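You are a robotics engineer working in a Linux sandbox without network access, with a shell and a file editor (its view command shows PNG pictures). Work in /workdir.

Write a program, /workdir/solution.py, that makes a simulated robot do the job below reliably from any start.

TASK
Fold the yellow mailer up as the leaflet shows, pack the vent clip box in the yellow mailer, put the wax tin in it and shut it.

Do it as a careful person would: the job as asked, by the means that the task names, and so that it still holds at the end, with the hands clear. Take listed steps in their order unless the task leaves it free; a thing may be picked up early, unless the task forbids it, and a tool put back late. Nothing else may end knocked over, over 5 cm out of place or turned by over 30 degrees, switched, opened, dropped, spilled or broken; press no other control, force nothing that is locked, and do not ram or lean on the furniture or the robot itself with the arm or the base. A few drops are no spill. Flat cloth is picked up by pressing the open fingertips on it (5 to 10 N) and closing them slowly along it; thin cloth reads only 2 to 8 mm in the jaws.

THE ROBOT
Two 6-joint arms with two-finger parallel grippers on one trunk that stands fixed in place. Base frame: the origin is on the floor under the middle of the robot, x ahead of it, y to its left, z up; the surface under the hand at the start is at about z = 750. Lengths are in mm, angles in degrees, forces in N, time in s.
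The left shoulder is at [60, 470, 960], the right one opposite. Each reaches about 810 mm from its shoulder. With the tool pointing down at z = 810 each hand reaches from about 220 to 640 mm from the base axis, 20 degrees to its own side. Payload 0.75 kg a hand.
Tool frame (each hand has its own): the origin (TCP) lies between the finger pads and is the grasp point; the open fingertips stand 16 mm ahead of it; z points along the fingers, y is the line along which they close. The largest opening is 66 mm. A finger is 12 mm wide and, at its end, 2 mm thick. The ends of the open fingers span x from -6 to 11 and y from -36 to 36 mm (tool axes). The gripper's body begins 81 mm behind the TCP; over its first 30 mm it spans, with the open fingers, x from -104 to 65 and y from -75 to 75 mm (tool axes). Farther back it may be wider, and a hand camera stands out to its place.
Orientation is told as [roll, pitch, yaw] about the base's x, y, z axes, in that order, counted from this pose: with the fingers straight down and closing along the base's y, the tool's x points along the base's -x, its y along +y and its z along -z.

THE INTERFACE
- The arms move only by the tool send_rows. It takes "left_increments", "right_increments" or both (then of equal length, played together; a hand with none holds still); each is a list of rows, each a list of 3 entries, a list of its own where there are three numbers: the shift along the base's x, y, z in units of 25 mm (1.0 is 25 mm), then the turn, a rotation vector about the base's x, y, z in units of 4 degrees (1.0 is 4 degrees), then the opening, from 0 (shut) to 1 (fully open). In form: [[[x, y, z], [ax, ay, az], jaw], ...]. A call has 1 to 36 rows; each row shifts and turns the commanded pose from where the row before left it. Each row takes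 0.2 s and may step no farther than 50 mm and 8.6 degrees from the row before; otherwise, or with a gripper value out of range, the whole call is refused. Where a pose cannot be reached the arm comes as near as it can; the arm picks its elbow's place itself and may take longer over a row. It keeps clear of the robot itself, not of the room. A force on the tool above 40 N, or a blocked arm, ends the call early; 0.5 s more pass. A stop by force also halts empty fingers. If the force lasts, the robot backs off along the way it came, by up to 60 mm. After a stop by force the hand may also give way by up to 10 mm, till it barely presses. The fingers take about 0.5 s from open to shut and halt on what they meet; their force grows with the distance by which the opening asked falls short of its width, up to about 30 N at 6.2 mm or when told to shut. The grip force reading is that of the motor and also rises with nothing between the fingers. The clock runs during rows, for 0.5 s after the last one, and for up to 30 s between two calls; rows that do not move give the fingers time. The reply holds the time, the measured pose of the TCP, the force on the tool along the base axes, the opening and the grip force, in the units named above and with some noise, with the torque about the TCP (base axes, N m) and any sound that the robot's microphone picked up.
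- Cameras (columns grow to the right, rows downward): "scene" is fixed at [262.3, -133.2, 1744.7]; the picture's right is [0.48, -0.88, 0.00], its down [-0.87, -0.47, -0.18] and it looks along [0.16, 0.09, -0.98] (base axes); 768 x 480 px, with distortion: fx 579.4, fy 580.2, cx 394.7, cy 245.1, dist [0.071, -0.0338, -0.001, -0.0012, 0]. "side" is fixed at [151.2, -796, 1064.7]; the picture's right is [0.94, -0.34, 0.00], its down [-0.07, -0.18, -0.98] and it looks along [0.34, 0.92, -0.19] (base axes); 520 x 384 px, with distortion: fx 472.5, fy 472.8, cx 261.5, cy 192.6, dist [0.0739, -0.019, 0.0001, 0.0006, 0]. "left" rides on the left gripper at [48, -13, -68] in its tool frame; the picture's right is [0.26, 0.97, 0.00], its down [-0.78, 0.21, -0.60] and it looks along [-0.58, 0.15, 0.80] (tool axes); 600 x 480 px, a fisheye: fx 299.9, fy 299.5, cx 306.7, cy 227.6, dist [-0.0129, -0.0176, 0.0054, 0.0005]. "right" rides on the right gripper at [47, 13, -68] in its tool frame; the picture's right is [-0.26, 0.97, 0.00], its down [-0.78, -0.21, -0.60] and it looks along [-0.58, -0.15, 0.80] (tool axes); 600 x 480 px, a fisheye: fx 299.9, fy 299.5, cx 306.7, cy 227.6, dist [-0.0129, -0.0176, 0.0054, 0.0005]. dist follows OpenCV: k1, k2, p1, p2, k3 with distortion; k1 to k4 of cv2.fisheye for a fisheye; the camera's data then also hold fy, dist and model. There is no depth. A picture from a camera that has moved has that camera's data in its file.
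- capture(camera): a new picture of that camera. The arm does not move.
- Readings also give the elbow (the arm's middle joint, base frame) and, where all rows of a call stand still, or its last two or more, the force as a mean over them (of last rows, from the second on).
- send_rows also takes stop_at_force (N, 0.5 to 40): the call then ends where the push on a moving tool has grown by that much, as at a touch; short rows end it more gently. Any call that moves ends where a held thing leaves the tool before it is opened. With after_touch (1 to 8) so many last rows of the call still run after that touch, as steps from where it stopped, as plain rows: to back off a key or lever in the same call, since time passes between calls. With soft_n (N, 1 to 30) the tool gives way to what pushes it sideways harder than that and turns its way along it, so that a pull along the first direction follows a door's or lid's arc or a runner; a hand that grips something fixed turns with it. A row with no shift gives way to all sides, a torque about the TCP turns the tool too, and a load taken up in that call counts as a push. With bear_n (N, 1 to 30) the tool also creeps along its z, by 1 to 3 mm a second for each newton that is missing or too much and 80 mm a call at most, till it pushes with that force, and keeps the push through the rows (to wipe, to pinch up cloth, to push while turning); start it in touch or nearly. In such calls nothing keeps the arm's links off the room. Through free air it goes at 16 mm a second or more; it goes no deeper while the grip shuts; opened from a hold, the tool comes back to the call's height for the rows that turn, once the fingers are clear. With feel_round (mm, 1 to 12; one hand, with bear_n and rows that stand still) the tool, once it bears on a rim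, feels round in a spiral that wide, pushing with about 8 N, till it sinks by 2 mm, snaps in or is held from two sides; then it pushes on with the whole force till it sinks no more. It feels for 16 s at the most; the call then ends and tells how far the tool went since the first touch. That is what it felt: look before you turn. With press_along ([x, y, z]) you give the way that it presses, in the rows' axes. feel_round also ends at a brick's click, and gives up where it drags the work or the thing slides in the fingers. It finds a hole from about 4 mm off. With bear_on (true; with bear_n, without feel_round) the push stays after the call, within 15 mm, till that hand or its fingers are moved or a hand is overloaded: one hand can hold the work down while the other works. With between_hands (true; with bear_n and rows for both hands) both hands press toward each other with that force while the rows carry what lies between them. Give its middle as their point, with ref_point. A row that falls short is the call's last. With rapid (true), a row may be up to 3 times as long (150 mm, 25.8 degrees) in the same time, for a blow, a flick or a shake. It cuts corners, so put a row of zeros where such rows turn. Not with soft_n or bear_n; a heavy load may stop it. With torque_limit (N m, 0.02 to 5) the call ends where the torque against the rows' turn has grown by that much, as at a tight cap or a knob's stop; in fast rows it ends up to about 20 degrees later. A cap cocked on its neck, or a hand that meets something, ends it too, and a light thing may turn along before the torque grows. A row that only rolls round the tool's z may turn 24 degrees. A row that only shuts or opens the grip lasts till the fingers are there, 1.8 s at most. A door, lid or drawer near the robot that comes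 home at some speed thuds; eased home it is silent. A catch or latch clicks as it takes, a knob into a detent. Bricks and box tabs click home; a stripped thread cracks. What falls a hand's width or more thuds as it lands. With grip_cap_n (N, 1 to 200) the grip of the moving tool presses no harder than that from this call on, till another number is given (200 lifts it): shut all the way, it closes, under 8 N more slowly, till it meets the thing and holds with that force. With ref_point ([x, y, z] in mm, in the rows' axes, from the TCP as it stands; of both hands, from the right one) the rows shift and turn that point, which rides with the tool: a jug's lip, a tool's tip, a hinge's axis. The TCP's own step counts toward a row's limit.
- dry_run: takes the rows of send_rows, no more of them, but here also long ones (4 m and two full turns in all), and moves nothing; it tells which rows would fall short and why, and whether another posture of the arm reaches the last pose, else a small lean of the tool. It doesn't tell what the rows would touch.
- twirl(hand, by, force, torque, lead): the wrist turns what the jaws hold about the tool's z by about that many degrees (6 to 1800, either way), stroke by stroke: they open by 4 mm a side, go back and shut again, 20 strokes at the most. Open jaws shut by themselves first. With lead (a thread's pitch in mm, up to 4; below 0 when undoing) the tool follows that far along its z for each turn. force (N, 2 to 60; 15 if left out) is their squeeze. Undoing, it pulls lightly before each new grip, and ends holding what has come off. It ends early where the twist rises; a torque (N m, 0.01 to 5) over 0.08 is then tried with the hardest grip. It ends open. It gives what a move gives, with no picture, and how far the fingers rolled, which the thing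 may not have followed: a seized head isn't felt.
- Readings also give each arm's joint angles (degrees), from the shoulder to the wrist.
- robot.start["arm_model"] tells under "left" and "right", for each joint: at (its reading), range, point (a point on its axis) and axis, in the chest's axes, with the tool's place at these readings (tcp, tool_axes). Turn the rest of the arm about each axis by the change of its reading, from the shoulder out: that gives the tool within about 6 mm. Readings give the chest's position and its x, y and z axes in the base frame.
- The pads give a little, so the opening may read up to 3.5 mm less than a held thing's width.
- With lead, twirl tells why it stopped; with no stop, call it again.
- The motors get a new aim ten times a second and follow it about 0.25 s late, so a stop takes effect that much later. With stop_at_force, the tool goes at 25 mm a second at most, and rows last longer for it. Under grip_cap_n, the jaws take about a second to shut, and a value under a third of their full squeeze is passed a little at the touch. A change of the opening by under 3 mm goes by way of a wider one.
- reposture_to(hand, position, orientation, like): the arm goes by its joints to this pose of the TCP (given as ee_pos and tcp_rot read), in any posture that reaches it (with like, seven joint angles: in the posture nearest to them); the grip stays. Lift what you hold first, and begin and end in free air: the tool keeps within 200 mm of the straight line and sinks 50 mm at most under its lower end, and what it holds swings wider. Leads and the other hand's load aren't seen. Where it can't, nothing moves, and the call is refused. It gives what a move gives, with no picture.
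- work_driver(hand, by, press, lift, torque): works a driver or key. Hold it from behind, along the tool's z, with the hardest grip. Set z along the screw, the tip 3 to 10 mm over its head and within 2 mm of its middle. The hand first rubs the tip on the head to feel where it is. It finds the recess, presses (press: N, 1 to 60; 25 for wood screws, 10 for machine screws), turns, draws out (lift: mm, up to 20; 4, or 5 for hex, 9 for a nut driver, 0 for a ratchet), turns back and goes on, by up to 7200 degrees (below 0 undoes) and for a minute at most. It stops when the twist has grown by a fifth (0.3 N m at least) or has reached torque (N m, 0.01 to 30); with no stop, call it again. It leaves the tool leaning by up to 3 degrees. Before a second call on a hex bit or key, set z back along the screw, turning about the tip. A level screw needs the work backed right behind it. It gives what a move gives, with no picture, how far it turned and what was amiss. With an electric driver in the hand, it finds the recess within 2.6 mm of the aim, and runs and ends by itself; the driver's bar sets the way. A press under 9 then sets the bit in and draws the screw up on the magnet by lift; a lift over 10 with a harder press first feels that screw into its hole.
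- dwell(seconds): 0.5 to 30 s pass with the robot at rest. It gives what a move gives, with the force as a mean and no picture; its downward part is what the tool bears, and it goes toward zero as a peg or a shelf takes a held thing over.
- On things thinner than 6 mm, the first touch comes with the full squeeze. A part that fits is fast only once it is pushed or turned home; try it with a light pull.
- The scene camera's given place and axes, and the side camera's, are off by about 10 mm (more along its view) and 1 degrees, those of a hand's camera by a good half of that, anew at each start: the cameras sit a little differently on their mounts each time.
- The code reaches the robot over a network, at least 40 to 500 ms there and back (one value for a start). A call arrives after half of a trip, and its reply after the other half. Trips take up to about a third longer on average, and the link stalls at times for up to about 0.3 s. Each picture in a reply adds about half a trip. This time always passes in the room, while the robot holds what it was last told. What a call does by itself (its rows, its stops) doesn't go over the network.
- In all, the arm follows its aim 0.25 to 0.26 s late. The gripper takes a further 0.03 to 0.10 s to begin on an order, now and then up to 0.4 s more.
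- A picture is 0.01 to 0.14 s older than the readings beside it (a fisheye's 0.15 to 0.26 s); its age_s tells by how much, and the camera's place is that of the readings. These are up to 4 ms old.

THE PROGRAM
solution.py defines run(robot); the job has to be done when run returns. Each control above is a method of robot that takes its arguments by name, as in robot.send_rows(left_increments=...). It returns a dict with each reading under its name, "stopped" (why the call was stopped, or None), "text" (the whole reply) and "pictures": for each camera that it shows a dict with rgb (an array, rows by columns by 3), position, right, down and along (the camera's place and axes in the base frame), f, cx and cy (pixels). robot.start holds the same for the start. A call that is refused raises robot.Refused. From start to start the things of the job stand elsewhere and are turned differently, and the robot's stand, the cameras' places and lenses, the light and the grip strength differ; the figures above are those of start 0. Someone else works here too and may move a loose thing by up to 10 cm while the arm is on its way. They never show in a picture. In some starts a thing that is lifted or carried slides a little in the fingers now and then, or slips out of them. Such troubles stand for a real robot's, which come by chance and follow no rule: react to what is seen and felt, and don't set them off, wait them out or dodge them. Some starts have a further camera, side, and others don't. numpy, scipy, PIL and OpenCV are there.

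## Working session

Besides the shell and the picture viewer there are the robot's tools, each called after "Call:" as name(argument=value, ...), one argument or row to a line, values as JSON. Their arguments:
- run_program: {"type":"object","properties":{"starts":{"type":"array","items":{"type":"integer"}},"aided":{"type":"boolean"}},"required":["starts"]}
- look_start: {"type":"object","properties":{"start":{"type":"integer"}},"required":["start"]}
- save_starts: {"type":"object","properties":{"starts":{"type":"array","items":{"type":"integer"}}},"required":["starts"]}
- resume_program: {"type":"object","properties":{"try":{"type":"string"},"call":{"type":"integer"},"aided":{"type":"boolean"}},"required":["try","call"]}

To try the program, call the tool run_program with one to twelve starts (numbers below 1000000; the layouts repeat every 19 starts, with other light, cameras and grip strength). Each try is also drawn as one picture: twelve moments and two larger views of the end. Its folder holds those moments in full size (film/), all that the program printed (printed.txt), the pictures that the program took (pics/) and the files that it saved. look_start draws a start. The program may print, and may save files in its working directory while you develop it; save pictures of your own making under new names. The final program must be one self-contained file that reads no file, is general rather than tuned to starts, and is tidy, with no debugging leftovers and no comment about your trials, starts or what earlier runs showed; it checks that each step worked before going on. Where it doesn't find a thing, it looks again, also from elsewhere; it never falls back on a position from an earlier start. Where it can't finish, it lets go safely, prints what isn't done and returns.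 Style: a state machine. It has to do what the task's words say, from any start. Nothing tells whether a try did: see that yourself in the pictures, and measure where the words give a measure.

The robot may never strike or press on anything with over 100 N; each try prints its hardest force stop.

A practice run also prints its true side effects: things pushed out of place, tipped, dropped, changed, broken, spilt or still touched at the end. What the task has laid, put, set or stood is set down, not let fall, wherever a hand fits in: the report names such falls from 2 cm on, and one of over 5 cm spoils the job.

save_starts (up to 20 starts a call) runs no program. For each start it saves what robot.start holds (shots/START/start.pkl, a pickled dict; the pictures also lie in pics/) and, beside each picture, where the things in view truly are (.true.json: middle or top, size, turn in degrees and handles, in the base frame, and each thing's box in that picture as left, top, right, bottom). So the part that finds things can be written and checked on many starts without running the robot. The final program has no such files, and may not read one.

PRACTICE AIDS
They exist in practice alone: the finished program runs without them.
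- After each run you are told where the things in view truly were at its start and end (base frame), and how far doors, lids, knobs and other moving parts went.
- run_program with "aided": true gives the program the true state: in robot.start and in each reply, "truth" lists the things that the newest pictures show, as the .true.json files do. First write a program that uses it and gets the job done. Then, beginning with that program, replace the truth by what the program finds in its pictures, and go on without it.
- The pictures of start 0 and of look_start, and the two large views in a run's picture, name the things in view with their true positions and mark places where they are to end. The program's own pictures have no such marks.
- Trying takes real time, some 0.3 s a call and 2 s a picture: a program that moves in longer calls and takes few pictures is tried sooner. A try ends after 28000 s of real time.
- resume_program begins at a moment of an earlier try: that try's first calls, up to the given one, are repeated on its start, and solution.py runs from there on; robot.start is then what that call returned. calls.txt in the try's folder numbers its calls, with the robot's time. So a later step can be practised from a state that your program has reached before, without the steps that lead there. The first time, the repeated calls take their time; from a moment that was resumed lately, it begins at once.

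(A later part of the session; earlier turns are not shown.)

View /workdir/pics/a.png

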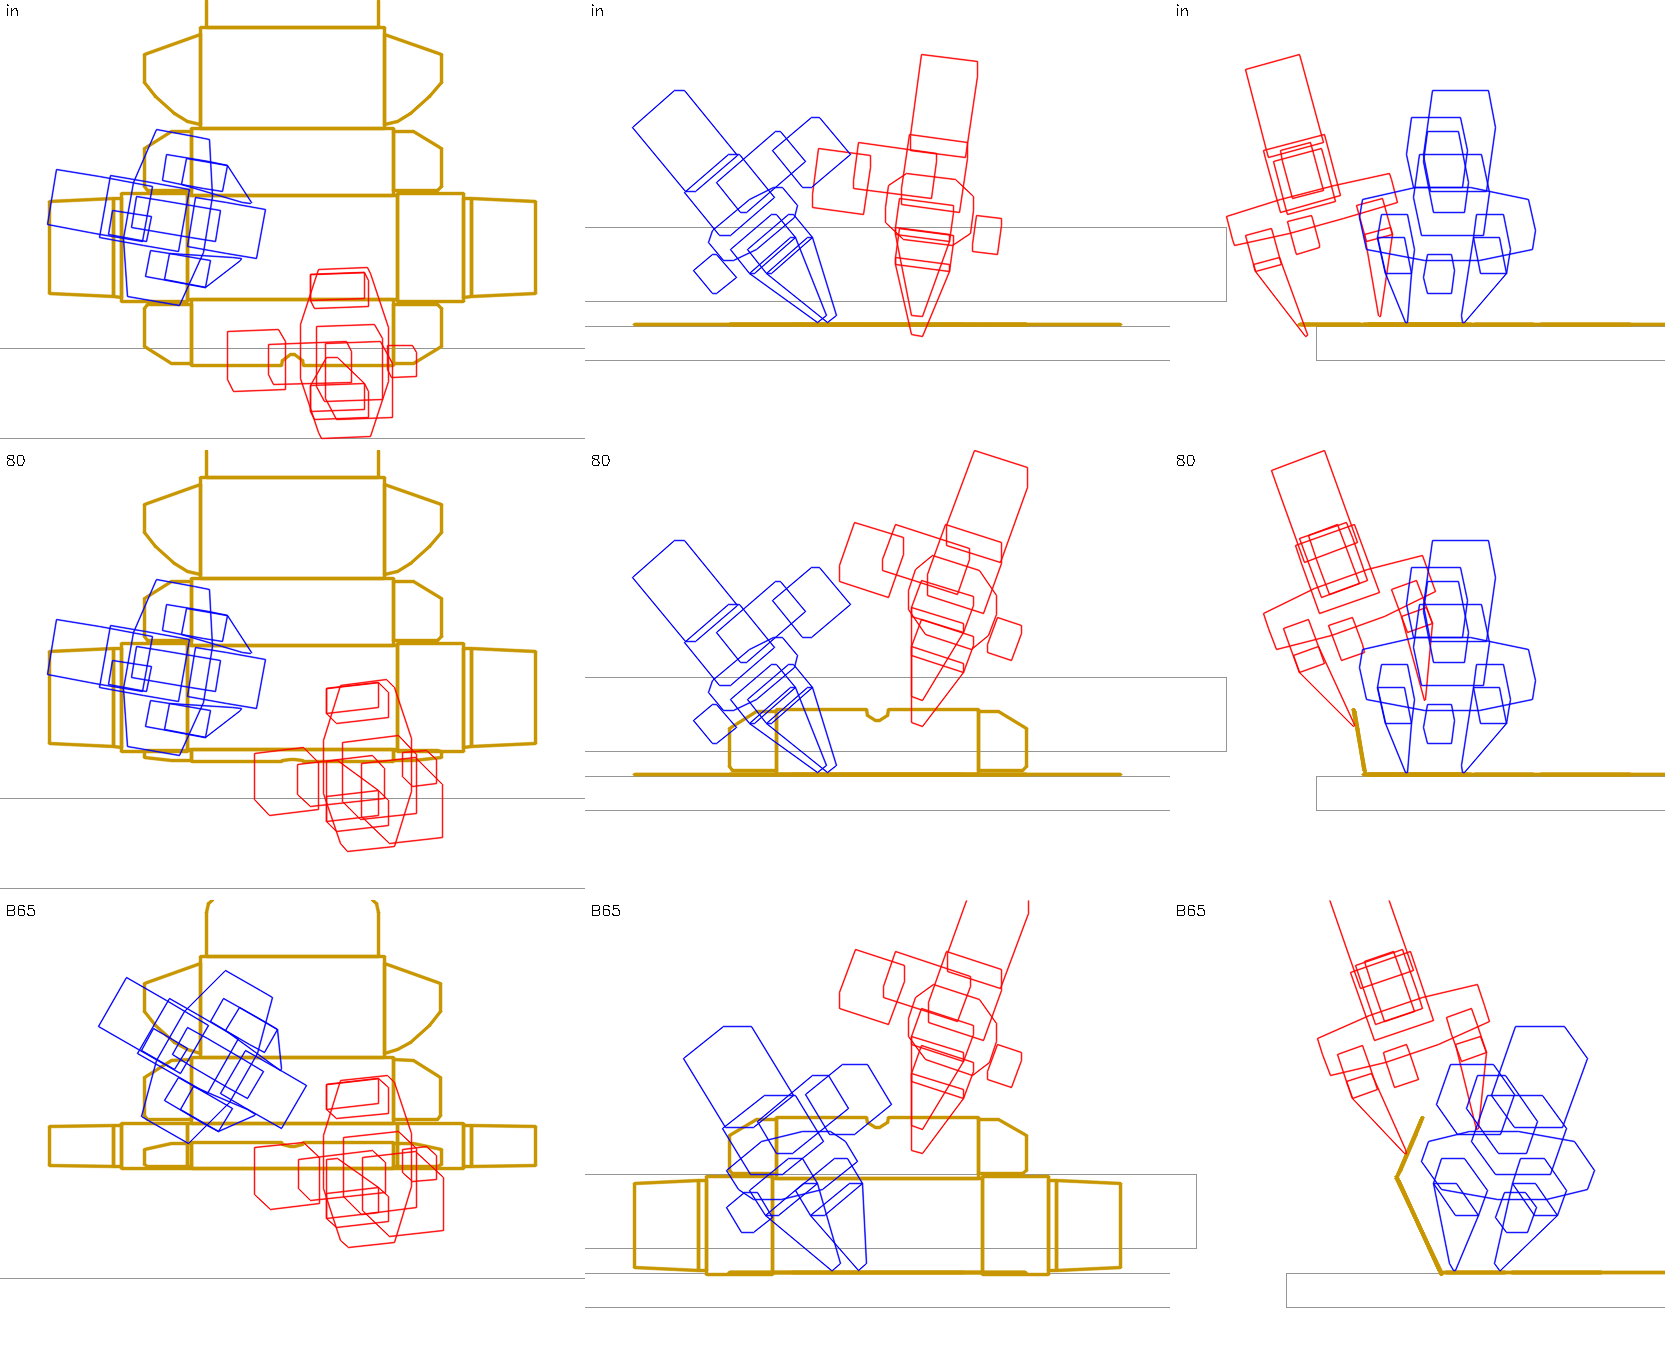

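```bash
cd /workdir; ls; wc -l src/*.py *.py; cat build.py last.sh
```

```text
avg.npy
build.py
cal1.pkl
d1.py
dev.py
exp1.py
exp10.py
exp11.py
exp2.py
exp3.py
exp4.py
exp5.py
exp6.py
exp7.py
exp8.py
exp9.py
geom.py
last.sh
pics
runs
shots
show.py
solution.py
src
start0
t1.py
t10.py
t11.py
t2.py
t3.py
t4.py
t5.py
t6.py
t7.py
t8.py
t9.py
   197 src/calib.py
    95 src/dev_head.py
   113 src/geo.py
    42 src/job0.py
    72 src/kin.py
    54 src/model.py
   149 src/motion.py
    34 src/moves.py
    12 build.py
    12 d1.py
    21 dev.py
    47 exp1.py
    14 exp10.py
    15 exp11.py
    46 exp2.py
    19 exp3.py
    19 exp4.py
    19 exp5.py
    23 exp6.py
    22 exp7.py
    22 exp8.py
    21 exp9.py
    90 geom.py
     9 show.py
   739 solution.py
    11 t1.py
    33 t10.py
    11 t11.py
     8 t2.py
    70 t3.py
    19 t4.py
    35 t5.py
    75 t6.py
    15 t7.py
    11 t8.py
    16 t9.py
  2210 total
import sys,base64,zlib,pickle,glob
# build.py main.py [run state]
parts=['geo','kin','calib','model','moves','motion']+[p for p in('job0',) if glob.glob(f'src/{p}.py')]+['dev_head']
src=''.join(open(f'src/{p}.py').read() for p in parts)
blob=None
if len(sys.argv)>2:
    run=sorted(glob.glob(f'runs/{sys.argv[2]}*'))[0]
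    raw=open(f'{run}/state_{sys.argv[3]}.pkl','rb').read()
    blob=base64.b64encode(zlib.compress(raw)).decode()
    import pickletools
    print(run,'call',next(a for o,a,_ in pickletools.genops(raw) if o.name.startswith('BININT')))
open('solution.py','w').write(src+f'\nBLOB={blob!r}\n'+open(sys.argv[1]).read())
#!/bin/bash
# last.sh [n]: logs of the newest n run folders
for r in $(ls -dt /workdir/runs/* | head -${1:-1} | sort); do echo "## $r"; cat $r/log.txt; done
cp $r/sheet.png /workdir/pics/a.png 2>/dev/null
```

```bash
cd /workdir; cat src/geo.py src/kin.py src/model.py src/moves.py
```

```text
import math

import cv2
import numpy as np
from scipy.optimize import least_squares
from scipy.spatial.transform import Rotation as Rot

HANDS = ('left', 'right')
SIDE = {'left': 1.0, 'right': -1.0}
X, Y, Z = np.eye(3)
DOWN = np.diag([-1.0, 1.0, -1.0])
TIP = 16.0


def unit(v):
    v = np.asarray(v, float)
    return v / np.linalg.norm(v)


def turn(axis, degrees):
    """Rotation matrix about a unit axis."""
    return cv2.Rodrigues(np.asarray(axis, float) * math.radians(degrees))[0]


def from_rotvec(degrees):
    return cv2.Rodrigues(np.radians(np.asarray(degrees, float)))[0]


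def to_rotvec(matrix):
    return Rot.from_matrix(matrix).as_rotvec(degrees=True)


def pose(rotation=None, position=(0, 0, 0)):
    t = np.eye(4)
    if rotation is not None:
        t[:3, :3] = rotation
    t[:3, 3] = position
    return t


def inverse(t):
    return pose(t[:3, :3].T, -t[:3, :3].T @ t[:3, 3])


def apply(t, points):
    return np.asarray(points, float) @ t[:3, :3].T + t[:3, 3]


def about(point, axis, degrees):
    """The motion that turns about the line through point along axis."""
    r = turn(axis, degrees)
    point = np.asarray(point, float)
    return pose(r, point - r @ point)


def from_rpy(rpy):
    return Rot.from_euler('xyz', rpy, degrees=True).as_matrix() @ DOWN


def to_rpy(rotation):
    return Rot.from_matrix(rotation @ DOWN).as_euler('xyz', degrees=True)


def reading_pose(reply, hand):
    return pose(from_rpy(reply[hand + '_tcp_rot']), reply[hand + '_ee_pos'])


class Lens:
    """Maps between rays in a camera's frame (right, down, along) and pixels."""

    def __init__(self, picture):
        self.f = np.array([picture['f'], picture.get('fy', picture['f'])], float)
        self.c = np.array([picture['cx'], picture['cy']], float)
        self.fisheye = picture.get('model') == 'fisheye'
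        self.dist = np.array(picture.get('dist', np.zeros(5)), float)

    def project(self, points):
        p = np.asarray(points, float)
        k = self.dist
        if self.fisheye:
            r = np.maximum(np.hypot(p[..., 0], p[..., 1]), 1e-9)
            th = np.arctan2(r, p[..., 2])
            t2 = np.minimum(th * th, 2.4)
            scale = th * (1 + t2 * (k[0] + t2 * (k[1] + t2 * (k[2] + t2 * k[3])))) / r
            return p[..., :2] * scale[..., None] * self.f + self.c
        z = np.maximum(p[..., 2], 1e-3)
        x, y = p[..., 0] / z, p[..., 1] / z
        r2 = np.minimum(x * x + y * y, 1.5)
        g = 1 + r2 * (k[0] + r2 * (k[1] + r2 * k[4]))
        xd = x * g + 2 * k[2] * x * y + k[3] * (r2 + 2 * x * x)
        yd = y * g + k[2] * (r2 + 2 * y * y) + 2 * k[3] * x * y
        return np.stack([xd, yd], -1) * self.f + self.c

    def rays(self, pixels):
        d = (np.asarray(pixels, float) - self.c) / self.f
        k = self.dist
        if self.fisheye:
            rd = np.maximum(np.linalg.norm(d, axis=-1), 1e-9)
            th = rd.copy()
            for _ in range(8):
                t2 = th * th
                th = rd / (1 + t2 * (k[0] + t2 * (k[1] + t2 * (k[2] + t2 * k[3]))))
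            return np.concatenate([d * (np.sin(th) / rd)[..., None], np.cos(th)[..., None]], -1)
        p = np.concatenate([d, np.ones(d.shape[:-1] + (1,))], -1)
        for _ in range(8):
            p[..., :2] += d - (self.project(p) - self.c) / self.f
        return p / np.linalg.norm(p, axis=-1, keepdims=True)


def camera_pose(picture):
    axes = np.array([picture['right'], picture['down'], picture['along']], float).T
    u, _, vt = np.linalg.svd(axes)
    return pose(u @ vt, picture['position'])


def arm_frames(hand, q):
    """Points and axes of the six joints, and the tool's pose, at joint angles q (degrees)."""
    s = SIDE[hand]
    axes = [-s * Z, Y, Y, Z, Y, Z]
    links = [(60, s * 470, 960), (0, 0, 0), (60, 0, 300), (0, 0, 300), (0, 0, 0), (0, 0, 0)]
    axes[3], axes[5] = -s * Z, -s * Z
    t = np.eye(4)
    points, directions = [], []
    for link, axis, angle in zip(links, axes, q):
        t = t @ pose(turn(axis, angle), link)
        points.append(t[:3, 3])
        directions.append(t[:3, :3] @ axis)
    return np.array(points), np.array(directions), t @ pose(None, (0, 0, 199.7))


def tool_pose(hand, q):
    return arm_frames(hand, q)[2]


def solve_joints(hand, target, near):
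    """Joint angles that put the tool at target; the wrist is kept nearest to the angles near."""
    s = SIDE[hand]
    w = target[:3, 3] - 199.7 * target[:3, 2] - (60, s * 470, 960)
    upper, fore, crook = math.hypot(60, 300), 300.0, math.atan2(60, 300)
    span = min(np.linalg.norm(w), upper + fore - 0.01)
    bend = math.acos(np.clip((span ** 2 - upper ** 2 - fore ** 2) / (2 * upper * fore), -1, 1))
    lean = math.atan2(math.hypot(w[0], w[1]), w[2])
    lean -= math.atan2(fore * math.sin(bend), upper + fore * math.cos(bend))
    q = np.degrees([-s * math.atan2(w[1], w[0]), lean - crook, bend + crook])
    r = (turn(Z, -s * q[0]) @ turn(Y, q[1] + q[2])).T @ target[:3, :3]
    wrists = []
    for flip in (1, -1):
        pitch = math.atan2(flip * math.hypot(r[0, 2], r[1, 2]), r[2, 2])
        roll = math.atan2(flip * r[1, 2], flip * r[0, 2])
        spin = math.atan2(flip * r[2, 1], -flip * r[2, 0])
        wrist = np.degrees([-s * roll, pitch, -s * spin])
        wrists.append(near[3:] + (wrist - near[3:] + 180) % 360 - 180)
    return np.r_[q, min(wrists, key=lambda a: np.abs(a - near[3:]).sum())]


def jacobian(hand, q):
    """Shift of the TCP (mm) and turn of the tool (degrees) for one degree of each joint."""
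    points, axes, tool = arm_frames(hand, q)
    return np.r_[np.cross(axes, tool[:3, 3] - points).T * math.pi / 180, axes.T]


def weight_torques(hand, q):
    """Rough torques (N m) with which the motors bear the arm's own weight."""
    p, axes, tool = arm_frames(hand, q)
    masses = [(0.8, 1, p[1] + 0.68 * (p[2] - p[1])), (0.32, 2, p[2] + 0.35 * (p[3] - p[2])),
              (0.41, 3, p[2] + 0.84 * (p[3] - p[2])), (0.115, 4, p[3] + 45 * tool[:3, 2]),
              (0.75, 5, p[3] + 100 * tool[:3, 2] - 10 * tool[:3, 0])]
    torques = np.zeros(6)
    for mass, link, centre in masses:
        arms = centre - p[:link + 1]
        torques[:link + 1] += (axes[:link + 1, 0] * arms[:, 1] - axes[:link + 1, 1] * arms[:, 0]) * mass * 0.00981
    return torques


def facing(along, camera_side):
    """Tool axes: fingers point along `along`, the hand camera sits toward `camera_side`."""
    z = unit(along)
    x = unit(np.asarray(camera_side, float) - z * np.dot(camera_side, z))
    return np.array([x, np.cross(z, x), z]).T


def between(a, b, t):
    """The pose a share t of the way from a to b."""
    rotation = from_rotvec(to_rotvec(b[:3, :3] @ a[:3, :3].T) * t) @ a[:3, :3]
    return pose(rotation, a[:3, 3] + (b[:3, 3] - a[:3, 3]) * t)


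# ---------------------------------------------------------------- the mailer as hinged panels

HALF_DEPTH, HALF_WIDTH, WALL = 46.5, 93.2, 59.2
EAR_HINGE, WING_HINGE = 90.0, 82.0
LID_HINGE, TUCK_HINGE = HALF_DEPTH + WALL, 195.4
TOP_HINGE, INNER_HINGE = 152.3, 159.1


def mirrored(half):
    """A whole outline from its left half."""
    return list(half) + [(u, -v) for u, v in reversed(half)]


def make_panels():
    """For each panel: its parent, a point of its crease, the crease's axis and the outline, all in the flat blank."""
    panels = {
        'floor': (None, (0, 0), Z, mirrored([(-HALF_DEPTH, HALF_WIDTH), (HALF_DEPTH, HALF_WIDTH)])),
        'front': ('floor', (-HALF_DEPTH, 0), Y,
                  mirrored([(-95, 2), (-100, 8.8), (-105.1, 10), (-105.1, EAR_HINGE), (-HALF_DEPTH, EAR_HINGE)])),
        'back': ('floor', (HALF_DEPTH, 0), -Y, mirrored([(HALF_DEPTH, EAR_HINGE), (LID_HINGE, EAR_HINGE)])),
        'lid': ('back', (LID_HINGE, 0), -Y, mirrored([(LID_HINGE, WING_HINGE), (TUCK_HINGE, WING_HINGE)])),
        'tuck': ('lid', (TUCK_HINGE, 0), -Y,
                 mirrored([(TUCK_HINGE, 76.7), (234, 76.7), (242, 74.6), (247.4, 69), (249.4, 61)]))}
    ear = [(50.5, EAR_HINGE), (50.5, 128.7), (54, 132), (87.7, 132), (103, 107.5), (103.5, EAR_HINGE)]
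    for hand, s in SIDE.items():
        for name, parent, crease, outline in (
                ('front ear', 'front', EAR_HINGE, [(-u, v) for u, v in ear]),
                ('back ear', 'back', EAR_HINGE, ear),
                ('outer', 'floor', HALF_WIDTH,
                 [(-47.7, HALF_WIDTH), (-47.7, TOP_HINGE), (47.7, TOP_HINGE), (47.7, HALF_WIDTH)]),
                ('top', hand + ' outer', TOP_HINGE,
                 [(-44, TOP_HINGE), (-43.7, INNER_HINGE), (43.7, INNER_HINGE), (44, TOP_HINGE)]),
                ('inner', hand + ' top', INNER_HINGE,
                 [(-43.7, INNER_HINGE), (-41, 216.2), (41, 216.2), (43.7, INNER_HINGE)]),
                ('wing', 'lid', WING_HINGE, [(109.4, WING_HINGE), (112.3, 93.6), (118.9, 105.1), (134, 121.5),
                                             (146.8, 132), (171.7, 132), (188.9, WING_HINGE)])):
            panels[hand + ' ' + name] = (parent, (0, s * crease), s * X, [(u, s * v) for u, v in outline])
    return {name: (parent, np.r_[point, CARD / 2], axis, np.array(outline, float))
            for name, (parent, point, axis, outline) in panels.items()}


PANELS = make_panels()
CREASES = [name for name in PANELS if name != 'floor']


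def panel_poses(angles):
    """For each panel, the motion from its place in the flat blank to its place at these crease angles."""
    poses = {'floor': np.eye(4)}
    for name in CREASES:
        parent, point, axis, _ = PANELS[name]
        poses[name] = poses[parent] @ about(point, axis, angles.get(name, 0.0))
    return poses


# ---------------------------------------------------------------- tool poses in the mailer's frame

MIRROR = np.diag([1.0, -1.0, 1.0, 1.0])


def sin(degrees):
    return math.sin(math.radians(degrees))


def cos(degrees):
    return math.cos(math.radians(degrees))


def leaning(tilt, toward=0.0):
    """The way from the fingertips to the wrist: tilt off upright, toward 0 = to the right, 90 = away from the robot."""
    return np.array([sin(tilt) * sin(toward), -sin(tilt) * cos(toward), cos(tilt)])


def tip_at(point, shaft, camera_side, y=0.0):
    """The right hand's pose with the point y of the line between its fingertips at this place."""
    return pose(facing(-np.asarray(shaft, float), camera_side), point) @ pose(None, (-FINGER_X, -y, -TIP))


def for_side(side, local):
    """A pose written for the right hand, for the hand on this side."""
    return local if side < 0 else MIRROR @ local @ MIRROR


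def pressing(u, v, z, tilt, toward):
    """Both fingertips level at height z, the hand leaning outward."""
    shaft = leaning(tilt, toward)
    return tip_at((u, v, z + 5 * sin(tilt)), shaft, shaft * (1, 1, 0))
```

```bash
cd /workdir; cat src/motion.py src/job0.py src/dev_head.py
```

```text
# ---------------------------------------------------------------- moving the arms

FULL_GAP = 66.0
SAG = np.array([0, 0.148, 0.125, 0.5, 0.45, 0.3])          # degrees per N m of weight
PLAY = np.array([0.15, 0.19, 0.15, 0.14, 0.17, 0.08])      # degrees a joint trails by friction
PLAY_BY_LOAD = np.array([0, 0.078, 0.07, 0.1, 0.2, 0])
STIFFNESS = np.array([1.5, 4.6, 4.0, 0.5, 1.5, 0.5])       # N m per degree


class Trouble(Exception):
    """A step could not be done."""


class Arm:
    """One arm: its true pose from the readings, and commands that make up for sag and friction."""

    def __init__(self, hand, reply):
        self.hand = hand
        self.side = SIDE[hand]
        self.bias = np.zeros(6)
        self.mount = NOMINAL_MOUNT[hand]
        self.gap = FULL_GAP
        self.read(reply)
        self.reset()

    def read(self, reply):
        near = np.delete(np.array(reply[self.hand + '_joint angles'], float), 2)
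        self.q = solve_joints(self.hand, reading_pose(reply, self.hand), near)
        self.width = reply[self.hand + '_width']
        self.force = np.array(reply[self.hand + '_ft_force'], float)

    def reset(self):
        self.goal = self.q.copy()
        self.trail = np.zeros(6)
        self.push = np.zeros(3)
        self.sent = self.command(self.q, self.trail, self.push)

    @property
    def tool(self):
        return tool_pose(self.hand, self.q + self.bias)

    @property
    def aim(self):
        return tool_pose(self.hand, self.goal + self.bias)

    def command(self, q, trail, push):
        weight = weight_torques(self.hand, q)
        torque = jacobian(self.hand, q)[:3].T @ push * (0.18 / math.pi)
        return q + SAG * weight + trail * (PLAY + PLAY_BY_LOAD * np.abs(weight)) + torque / STIFFNESS

    def rows(self, steps, free):
        """Rows for steps of (true pose, gap in mm, push in N)."""
        rows = []
        last = self.q if free else self.goal
        before = tool_pose(self.hand, self.sent)
        for target, self.gap, self.push in steps:
            self.goal = solve_joints(self.hand, target, self.goal + self.bias) - self.bias
            self.trail = np.clip(self.trail + (self.goal - last) / 0.12, -1, 1)
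            last = self.goal
            self.sent = self.command(self.goal, self.trail, self.push)
            after = tool_pose(self.hand, self.sent)
            rows.append([((after[:3, 3] - before[:3, 3]) / 25).tolist(),
                         (to_rotvec(after[:3, :3] @ before[:3, :3].T) / 4).tolist(),
                         float(np.clip(self.gap / FULL_GAP, 0, 1))])
            before = after
        return rows

    def learn(self):
        """After a move through free air, what is left of the error is put down to the command."""
        self.sent = self.sent + 0.7 * (self.q - self.goal)


class Path:
    """Steps for one arm, one for each row, built up from where the arm was last sent."""

    def __init__(self, arm):
        self.arm = arm
        self.end, self.gap, self.push = arm.aim, arm.gap, arm.push
        self.steps = []

    def to(self, target=None, gap=None, push=None, speed=25.0, rows=1):
        target = self.end if target is None else target
        gap = self.gap if gap is None else gap
        push = self.push if push is None else np.asarray(push, float)
        length = np.linalg.norm(target[:3, 3] - self.end[:3, 3])
        angle = np.linalg.norm(to_rotvec(target[:3, :3] @ self.end[:3, :3].T))
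        count = max(rows, math.ceil(length / speed), math.ceil(angle / min(5.5, 1.0 + speed / 2)))
        for k in range(1, count + 1):
            t = k / count
            self.steps.append((between(self.end, target, t), self.gap + (gap - self.gap) * t,
                               self.push + (push - self.push) * t))
        self.end, self.gap, self.push = target, gap, push
        return self

    def by(self, shift, **options):
        return self.to(pose(None, shift) @ self.end, **options)

    def through(self, targets, **options):
        for target in targets:
            self.to(target, **options)
        return self

    def wait(self, rows):
        self.steps += [(self.end, self.gap, self.push)] * rows
        return self


class Body:
    """The robot's two arms and its cameras."""

    def __init__(self, robot):
        self.robot = robot
        self.arms = {hand: Arm(hand, robot.start) for hand in HANDS}
        self.cameras = list(robot.start['pictures'])
        self.heard = ''

    def send(self, *paths, free=False):
        """Play the paths together. Free paths touch nothing, so their errors can be learnt from."""
        count = max(len(path.steps) for path in paths)
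        for path in paths:
            path.wait(count - len(path.steps))
        self.heard = ''
        for first in range(0, count, 36):
            reply = self.robot.send_rows(**{
                path.arm.hand + '_increments': path.arm.rows(path.steps[first:first + 36], free and first == 0)
                for path in paths})
            self.heard += reply['text']
            for arm in self.arms.values():
                arm.read(reply)
            if reply['stopped'] or 'out of reach' in reply['text']:
                for path in paths:
                    path.arm.reset()
                raise Trouble('a move ended early (%s)' % (reply['stopped'] or 'out of reach'))
        if free:
            for path in paths:
                path.arm.learn()

    def move(self, *paths, within=None):
        """Move through free air, and if asked settle to within so many mm."""
        self.send(*(path.wait(1) for path in paths), free=True)
        for _ in range(3 if within else 0):
            late = [p.arm for p in paths if np.linalg.norm(p.arm.tool[:3, 3] - p.arm.aim[:3, 3]) > within]
            if late:
                self.send(*(Path(arm).wait(2) for arm in late), free=True)

    def picture(self, camera):
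        return self.robot.capture(camera=camera)['pictures'][camera]


class Job:
    def __init__(self, robot):
        self.body = Body(robot)
        self.left, self.right = self.body.arms['left'], self.body.arms['right']

    def park(self, *arms):
        self.body.move(*(Path(arm).to(pose(DOWN, (290, 340 * arm.side, 1050)), gap=FULL_GAP) for arm in arms))

    def survey(self):
        body = self.body
        self.park(self.left, self.right)
        picture = body.picture('scene')
        place, score = search_blank(picture, camera_pose(picture))
        scene, edges = fit_blank(picture, inverse(flat_pose(*place)) @ camera_pose(picture))
        print('blank', place, score, len(edges[0]))
        views, mounts = [], {}
        for arm in (self.left, self.right):
            s = arm.side
            shots = []
            for (u, v, z), along, cam in (((20, 70, 150), (0, -0.2, -1), (-1, 0, 0)),
                                          ((30, 60, 90), (0.3, -0.7, -1), (-1, 0, 0)),
                                          ((-10, 40, 80), (0.1, -0.5, -1), (-0.3, 1, 0)),
                                          ((-20, 90, 80), (0.1, 0.1, -1), (-0.5, 1, 0)),
                                          ((0, 70, 90), (0.6, -0.3, -1), (-1, 0.3, 0))):
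                at = apply(flat_pose(*place), (u, s * v, z))
                body.move(Path(arm).to(pose(facing(np.multiply(along, (1, s, 1)), np.multiply(cam, (1, s, 1))), at)).wait(1))
                shots.append((body.picture(arm.hand), arm.width, arm.q))
            mounts[arm.hand], share = fit_fingers([shot[:2] for shot in shots], NOMINAL_MOUNT[arm.hand])
            print('fingers', share, mounts[arm.hand][:3, 3])
            for picture, _, q in shots:
                seen, edges = fit_blank(picture, inverse(flat_pose(*place)) @ tool_pose(arm.hand, q) @ mounts[arm.hand])
                if edges:
                    views.append((arm.hand, q, seen))
            body.move(Path(arm).to(pose(DOWN, (320, 260 * s, 950))))
        self.frame, parts, errors = solve_calibration(views, mounts, place)
        print(np.abs(errors).max(0), self.frame[:3, 3], to_rotvec(self.frame[:3, :3]))
        for hand, (bias, mount) in parts.items():
            body.arms[hand].bias, body.arms[hand].mount = bias, mount
            print(hand, bias, mount[:3, 3])
        self.scene = self.frame @ scene


# ---------------------------------------------------------------- dev helpers
import pickle, base64, zlib, time, sys, types
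_m=types.ModuleType('sol'); sys.modules['sol']=_m
def _reg():
    for n,c in list(globals().items()):
        if isinstance(c,type) and c.__module__ in('<run_path>','__main__','sol'): c.__module__='sol'; setattr(_m,n,c)
_logf=open('log.txt','w')
_print=print
def print(*a,**k): _print(*a,**k,file=_logf,flush=True)
np.set_printoptions(precision=1, suppress=True, linewidth=170)
TNAME={'front wall':'front','back wall':'back','lid':'lid','tuck flap':'tuck'}
for _h in HANDS: TNAME.update({_h+' '+a:_h+' '+b for a,b in(('front ear','front ear'),('back ear','back ear'),('outer wall','outer'),('wall top','top'),('inner wall','inner'),('lid wing','wing'))})
SHORT={n:(''.join(w[0] for w in n.split()).upper() if n not in('lid','tuck') else n.upper()) for n in CREASES}
PIVOT={'front':(-46.5,0),'back':(46.5,0),'lid':(105.7,0),'tuck':(195.4,0)}
for _h,_s in SIDE.items(): PIVOT.update({_h+' '+a:(u,_s*v) for a,u,v in(('front ear',-76.6,90),('back ear',76.7,90),('outer',0,93.2),('top',0,152.3),('inner',0,159.1),('wing',148.9,82))})
def truth_state(truth,fresh):
    ang={TNAME[n[14:]]:t['now'] for n,t in truth.items() if n[14:] in TNAME and n.startswith('yellow')}
    m=truth['yellow mailer']; P=panel_poses(ang); a=[];b=[]
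    for n,t in fresh.items():
        if n[14:] in TNAME and n.startswith('yellow'):
            k=TNAME[n[14:]]; a.append(apply(P[PANELS[k][0]],np.r_[PIVOT[k],1.5])); b.append(t['pivot'])
    if 'yellow mailer' in fresh: a.append((0,0,1.5)); b.append(m['centre'])
    x0=np.array([m['centre'][0],m['centre'][1],m['yaw']+90.])
    if len(a)>2: x0=least_squares(lambda x:np.r_[(apply(flat_pose(*x),a)-b)[:,:2].ravel(),(x[2]-x0[2])*('yellow mailer' in fresh)],x0,loss='soft_l1').x
    return x0,ang
class Spy:
    def __init__(self, robot, calls=0, truth=None):
        self.r=robot; self.start=robot.start; self.Refused=robot.Refused; self.calls=calls; self.truth=truth or {}; self.log=[]; self.note(robot.start); self.shots=[]; self.body=None; self.t=0; self.label=''
    def note(self,r):
        self.last=r
        if 'time' in r: self.t=r['time']; self.fresh={}
        for t in r.get('truth') or []: self.truth[t['name']]=t; self.fresh[t['name']]=t
    def send_rows(self,**k):
        r=self.r.send_rows(**k); self.calls+=1; self.note(r)
        self.log.append((self.calls,k,{a:b for a,b in r.items() if a not in('pictures','text')}))
        known=('time','left_','right_','chest','left joints','right joints','stops so far')
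        for l in r['text'].split('\n'):
            if not l.startswith(known): print('   !',self.calls,l[:130])
        return r
    def capture(self,camera):
        r=self.r.capture(camera=camera); self.calls+=1; self.note(r)
        if self.body:
            p=dict(r['pictures'][camera]); p['rgb']=cv2.imencode('.png',p['rgb'])[1]
            self.shots.append(dict(call=self.calls,t=self.t,camera=camera,pic=p,label=self.label,truth=dict(self.truth),fresh=self.fresh,arms={h:(a.tool,a.width,a.mount) for h,a in self.body.arms.items()},scene=getattr(self.job,'scene',None),off=getattr(self.job,'off',None)))
        return r
    def dwell(self,**k):
        r=self.r.dwell(**k); self.calls+=1; self.note(r); return r
    def dry_run(self,**k):
        r=self.r.dry_run(**k); self.calls+=1; return r
    def angles(self):
        if 'yellow mailer' not in self.truth: return ''
        x,ang=truth_state(self.truth,self.fresh); fr={TNAME.get(n[14:]) for n in self.fresh}
        return 'M%s t%s '%(x,self.truth['yellow mailer']['tilt'])+' '.join('%s%s %.0f'%(SHORT[n],'' if n in fr else '?',ang[n]) for n in CREASES if abs(ang.get(n,0))>=1.5)
def dump_state(spy,name,obj):
    _reg(); body=obj.body; r=body.robot; body.robot=None
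    pickle.dump((spy.calls,obj,spy.truth),open('state_%s.pkl'%name,'wb')); body.robot=r
    print('== state',name,'call',spy.calls)
def load_state(robot,blob):
    _reg(); calls,obj,truth=pickle.loads(zlib.decompress(base64.b64decode(blob)))
    spy=Spy(robot,calls,truth); obj.body.robot=spy
    return spy,obj
class Lab:
    def __init__(s,robot):
        if BLOB: s.spy,s.job=load_state(robot,BLOB)
        else:
            s.spy=Spy(robot); s.job=Job(s.spy); s.job.survey(); s.job.body.picture('scene')
            x,_=truth_state(s.spy.truth,s.spy.fresh); s.job.off=s.job.frame@inverse(flat_pose(*x)); print('off',s.job.frame[:3,3]-flat_pose(*x)[:3,3],to_rotvec(s.job.off[:3,:3])); s.save('cal')
        s.body=s.job.body; s.L,s.R=s.job.left,s.job.right; s.pics=[]; s.spy.body=s.body; s.spy.job=s.job
    def save(s,name): dump_state(s.spy,name,s.job)
    def tip(s,p,along,cam,y=0):
        return s.job.frame@pose(facing(along,cam),p)@pose(None,(-FINGER_X,-y,-TIP))
    def where(s,a,y=0): return apply(inverse(s.job.frame)@a.tool,(FINGER_X,y,TIP))
    def see(s,label,*cams,a=None,y=0):
        s.spy.label=label
        for c in cams:
            p=s.body.picture(c.rstrip('.'))
            if not c.endswith('.'):
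                im=p['rgb'].copy(); im=im[:,84:684].copy() if c=='scene' else im; cv2.putText(im,label,(8,22),0,.8,(255,0,0),2); s.pics.append(im)
        print('%-10s t%.0f'%(label,s.spy.t),'%s F%s w%.0f'%(s.where(a,y),a.force.round().astype(int),a.width) if a else '',s.spy.angles())
    def sync(s,label,*cams,**k):
        s.see(label,*(cams or('scene.',)),**k)
        x,s.job.angles=truth_state(s.spy.truth,s.spy.fresh); s.job.frame=s.job.off@flat_pose(*x); return x
    def done(s,cols=4,h=320):
        ims=[cv2.resize(i,(int(h*1.25),h),interpolation=cv2.INTER_AREA) for i in s.pics]
        if ims:
            while len(ims)%cols and len(ims)>cols: ims.append(ims[0]*0)
            cv2.imwrite('sheet.png',np.vstack([np.hstack(ims[i:i+cols]) for i in range(0,len(ims),cols)])[...,::-1])
        pickle.dump(s.spy.log,open('moves.pkl','wb')); pickle.dump(s.spy.shots,open('shots.pkl','wb'))
def run(robot):
    lab=Lab(robot)
    try: main(lab,lab.body,lab.L,lab.R)
    except Trouble as e: print('TROUBLE',e); lab.see('trouble',*[c for c in('side','scene','left','right') if c in lab.body.cameras])
    finally: lab.done()
```

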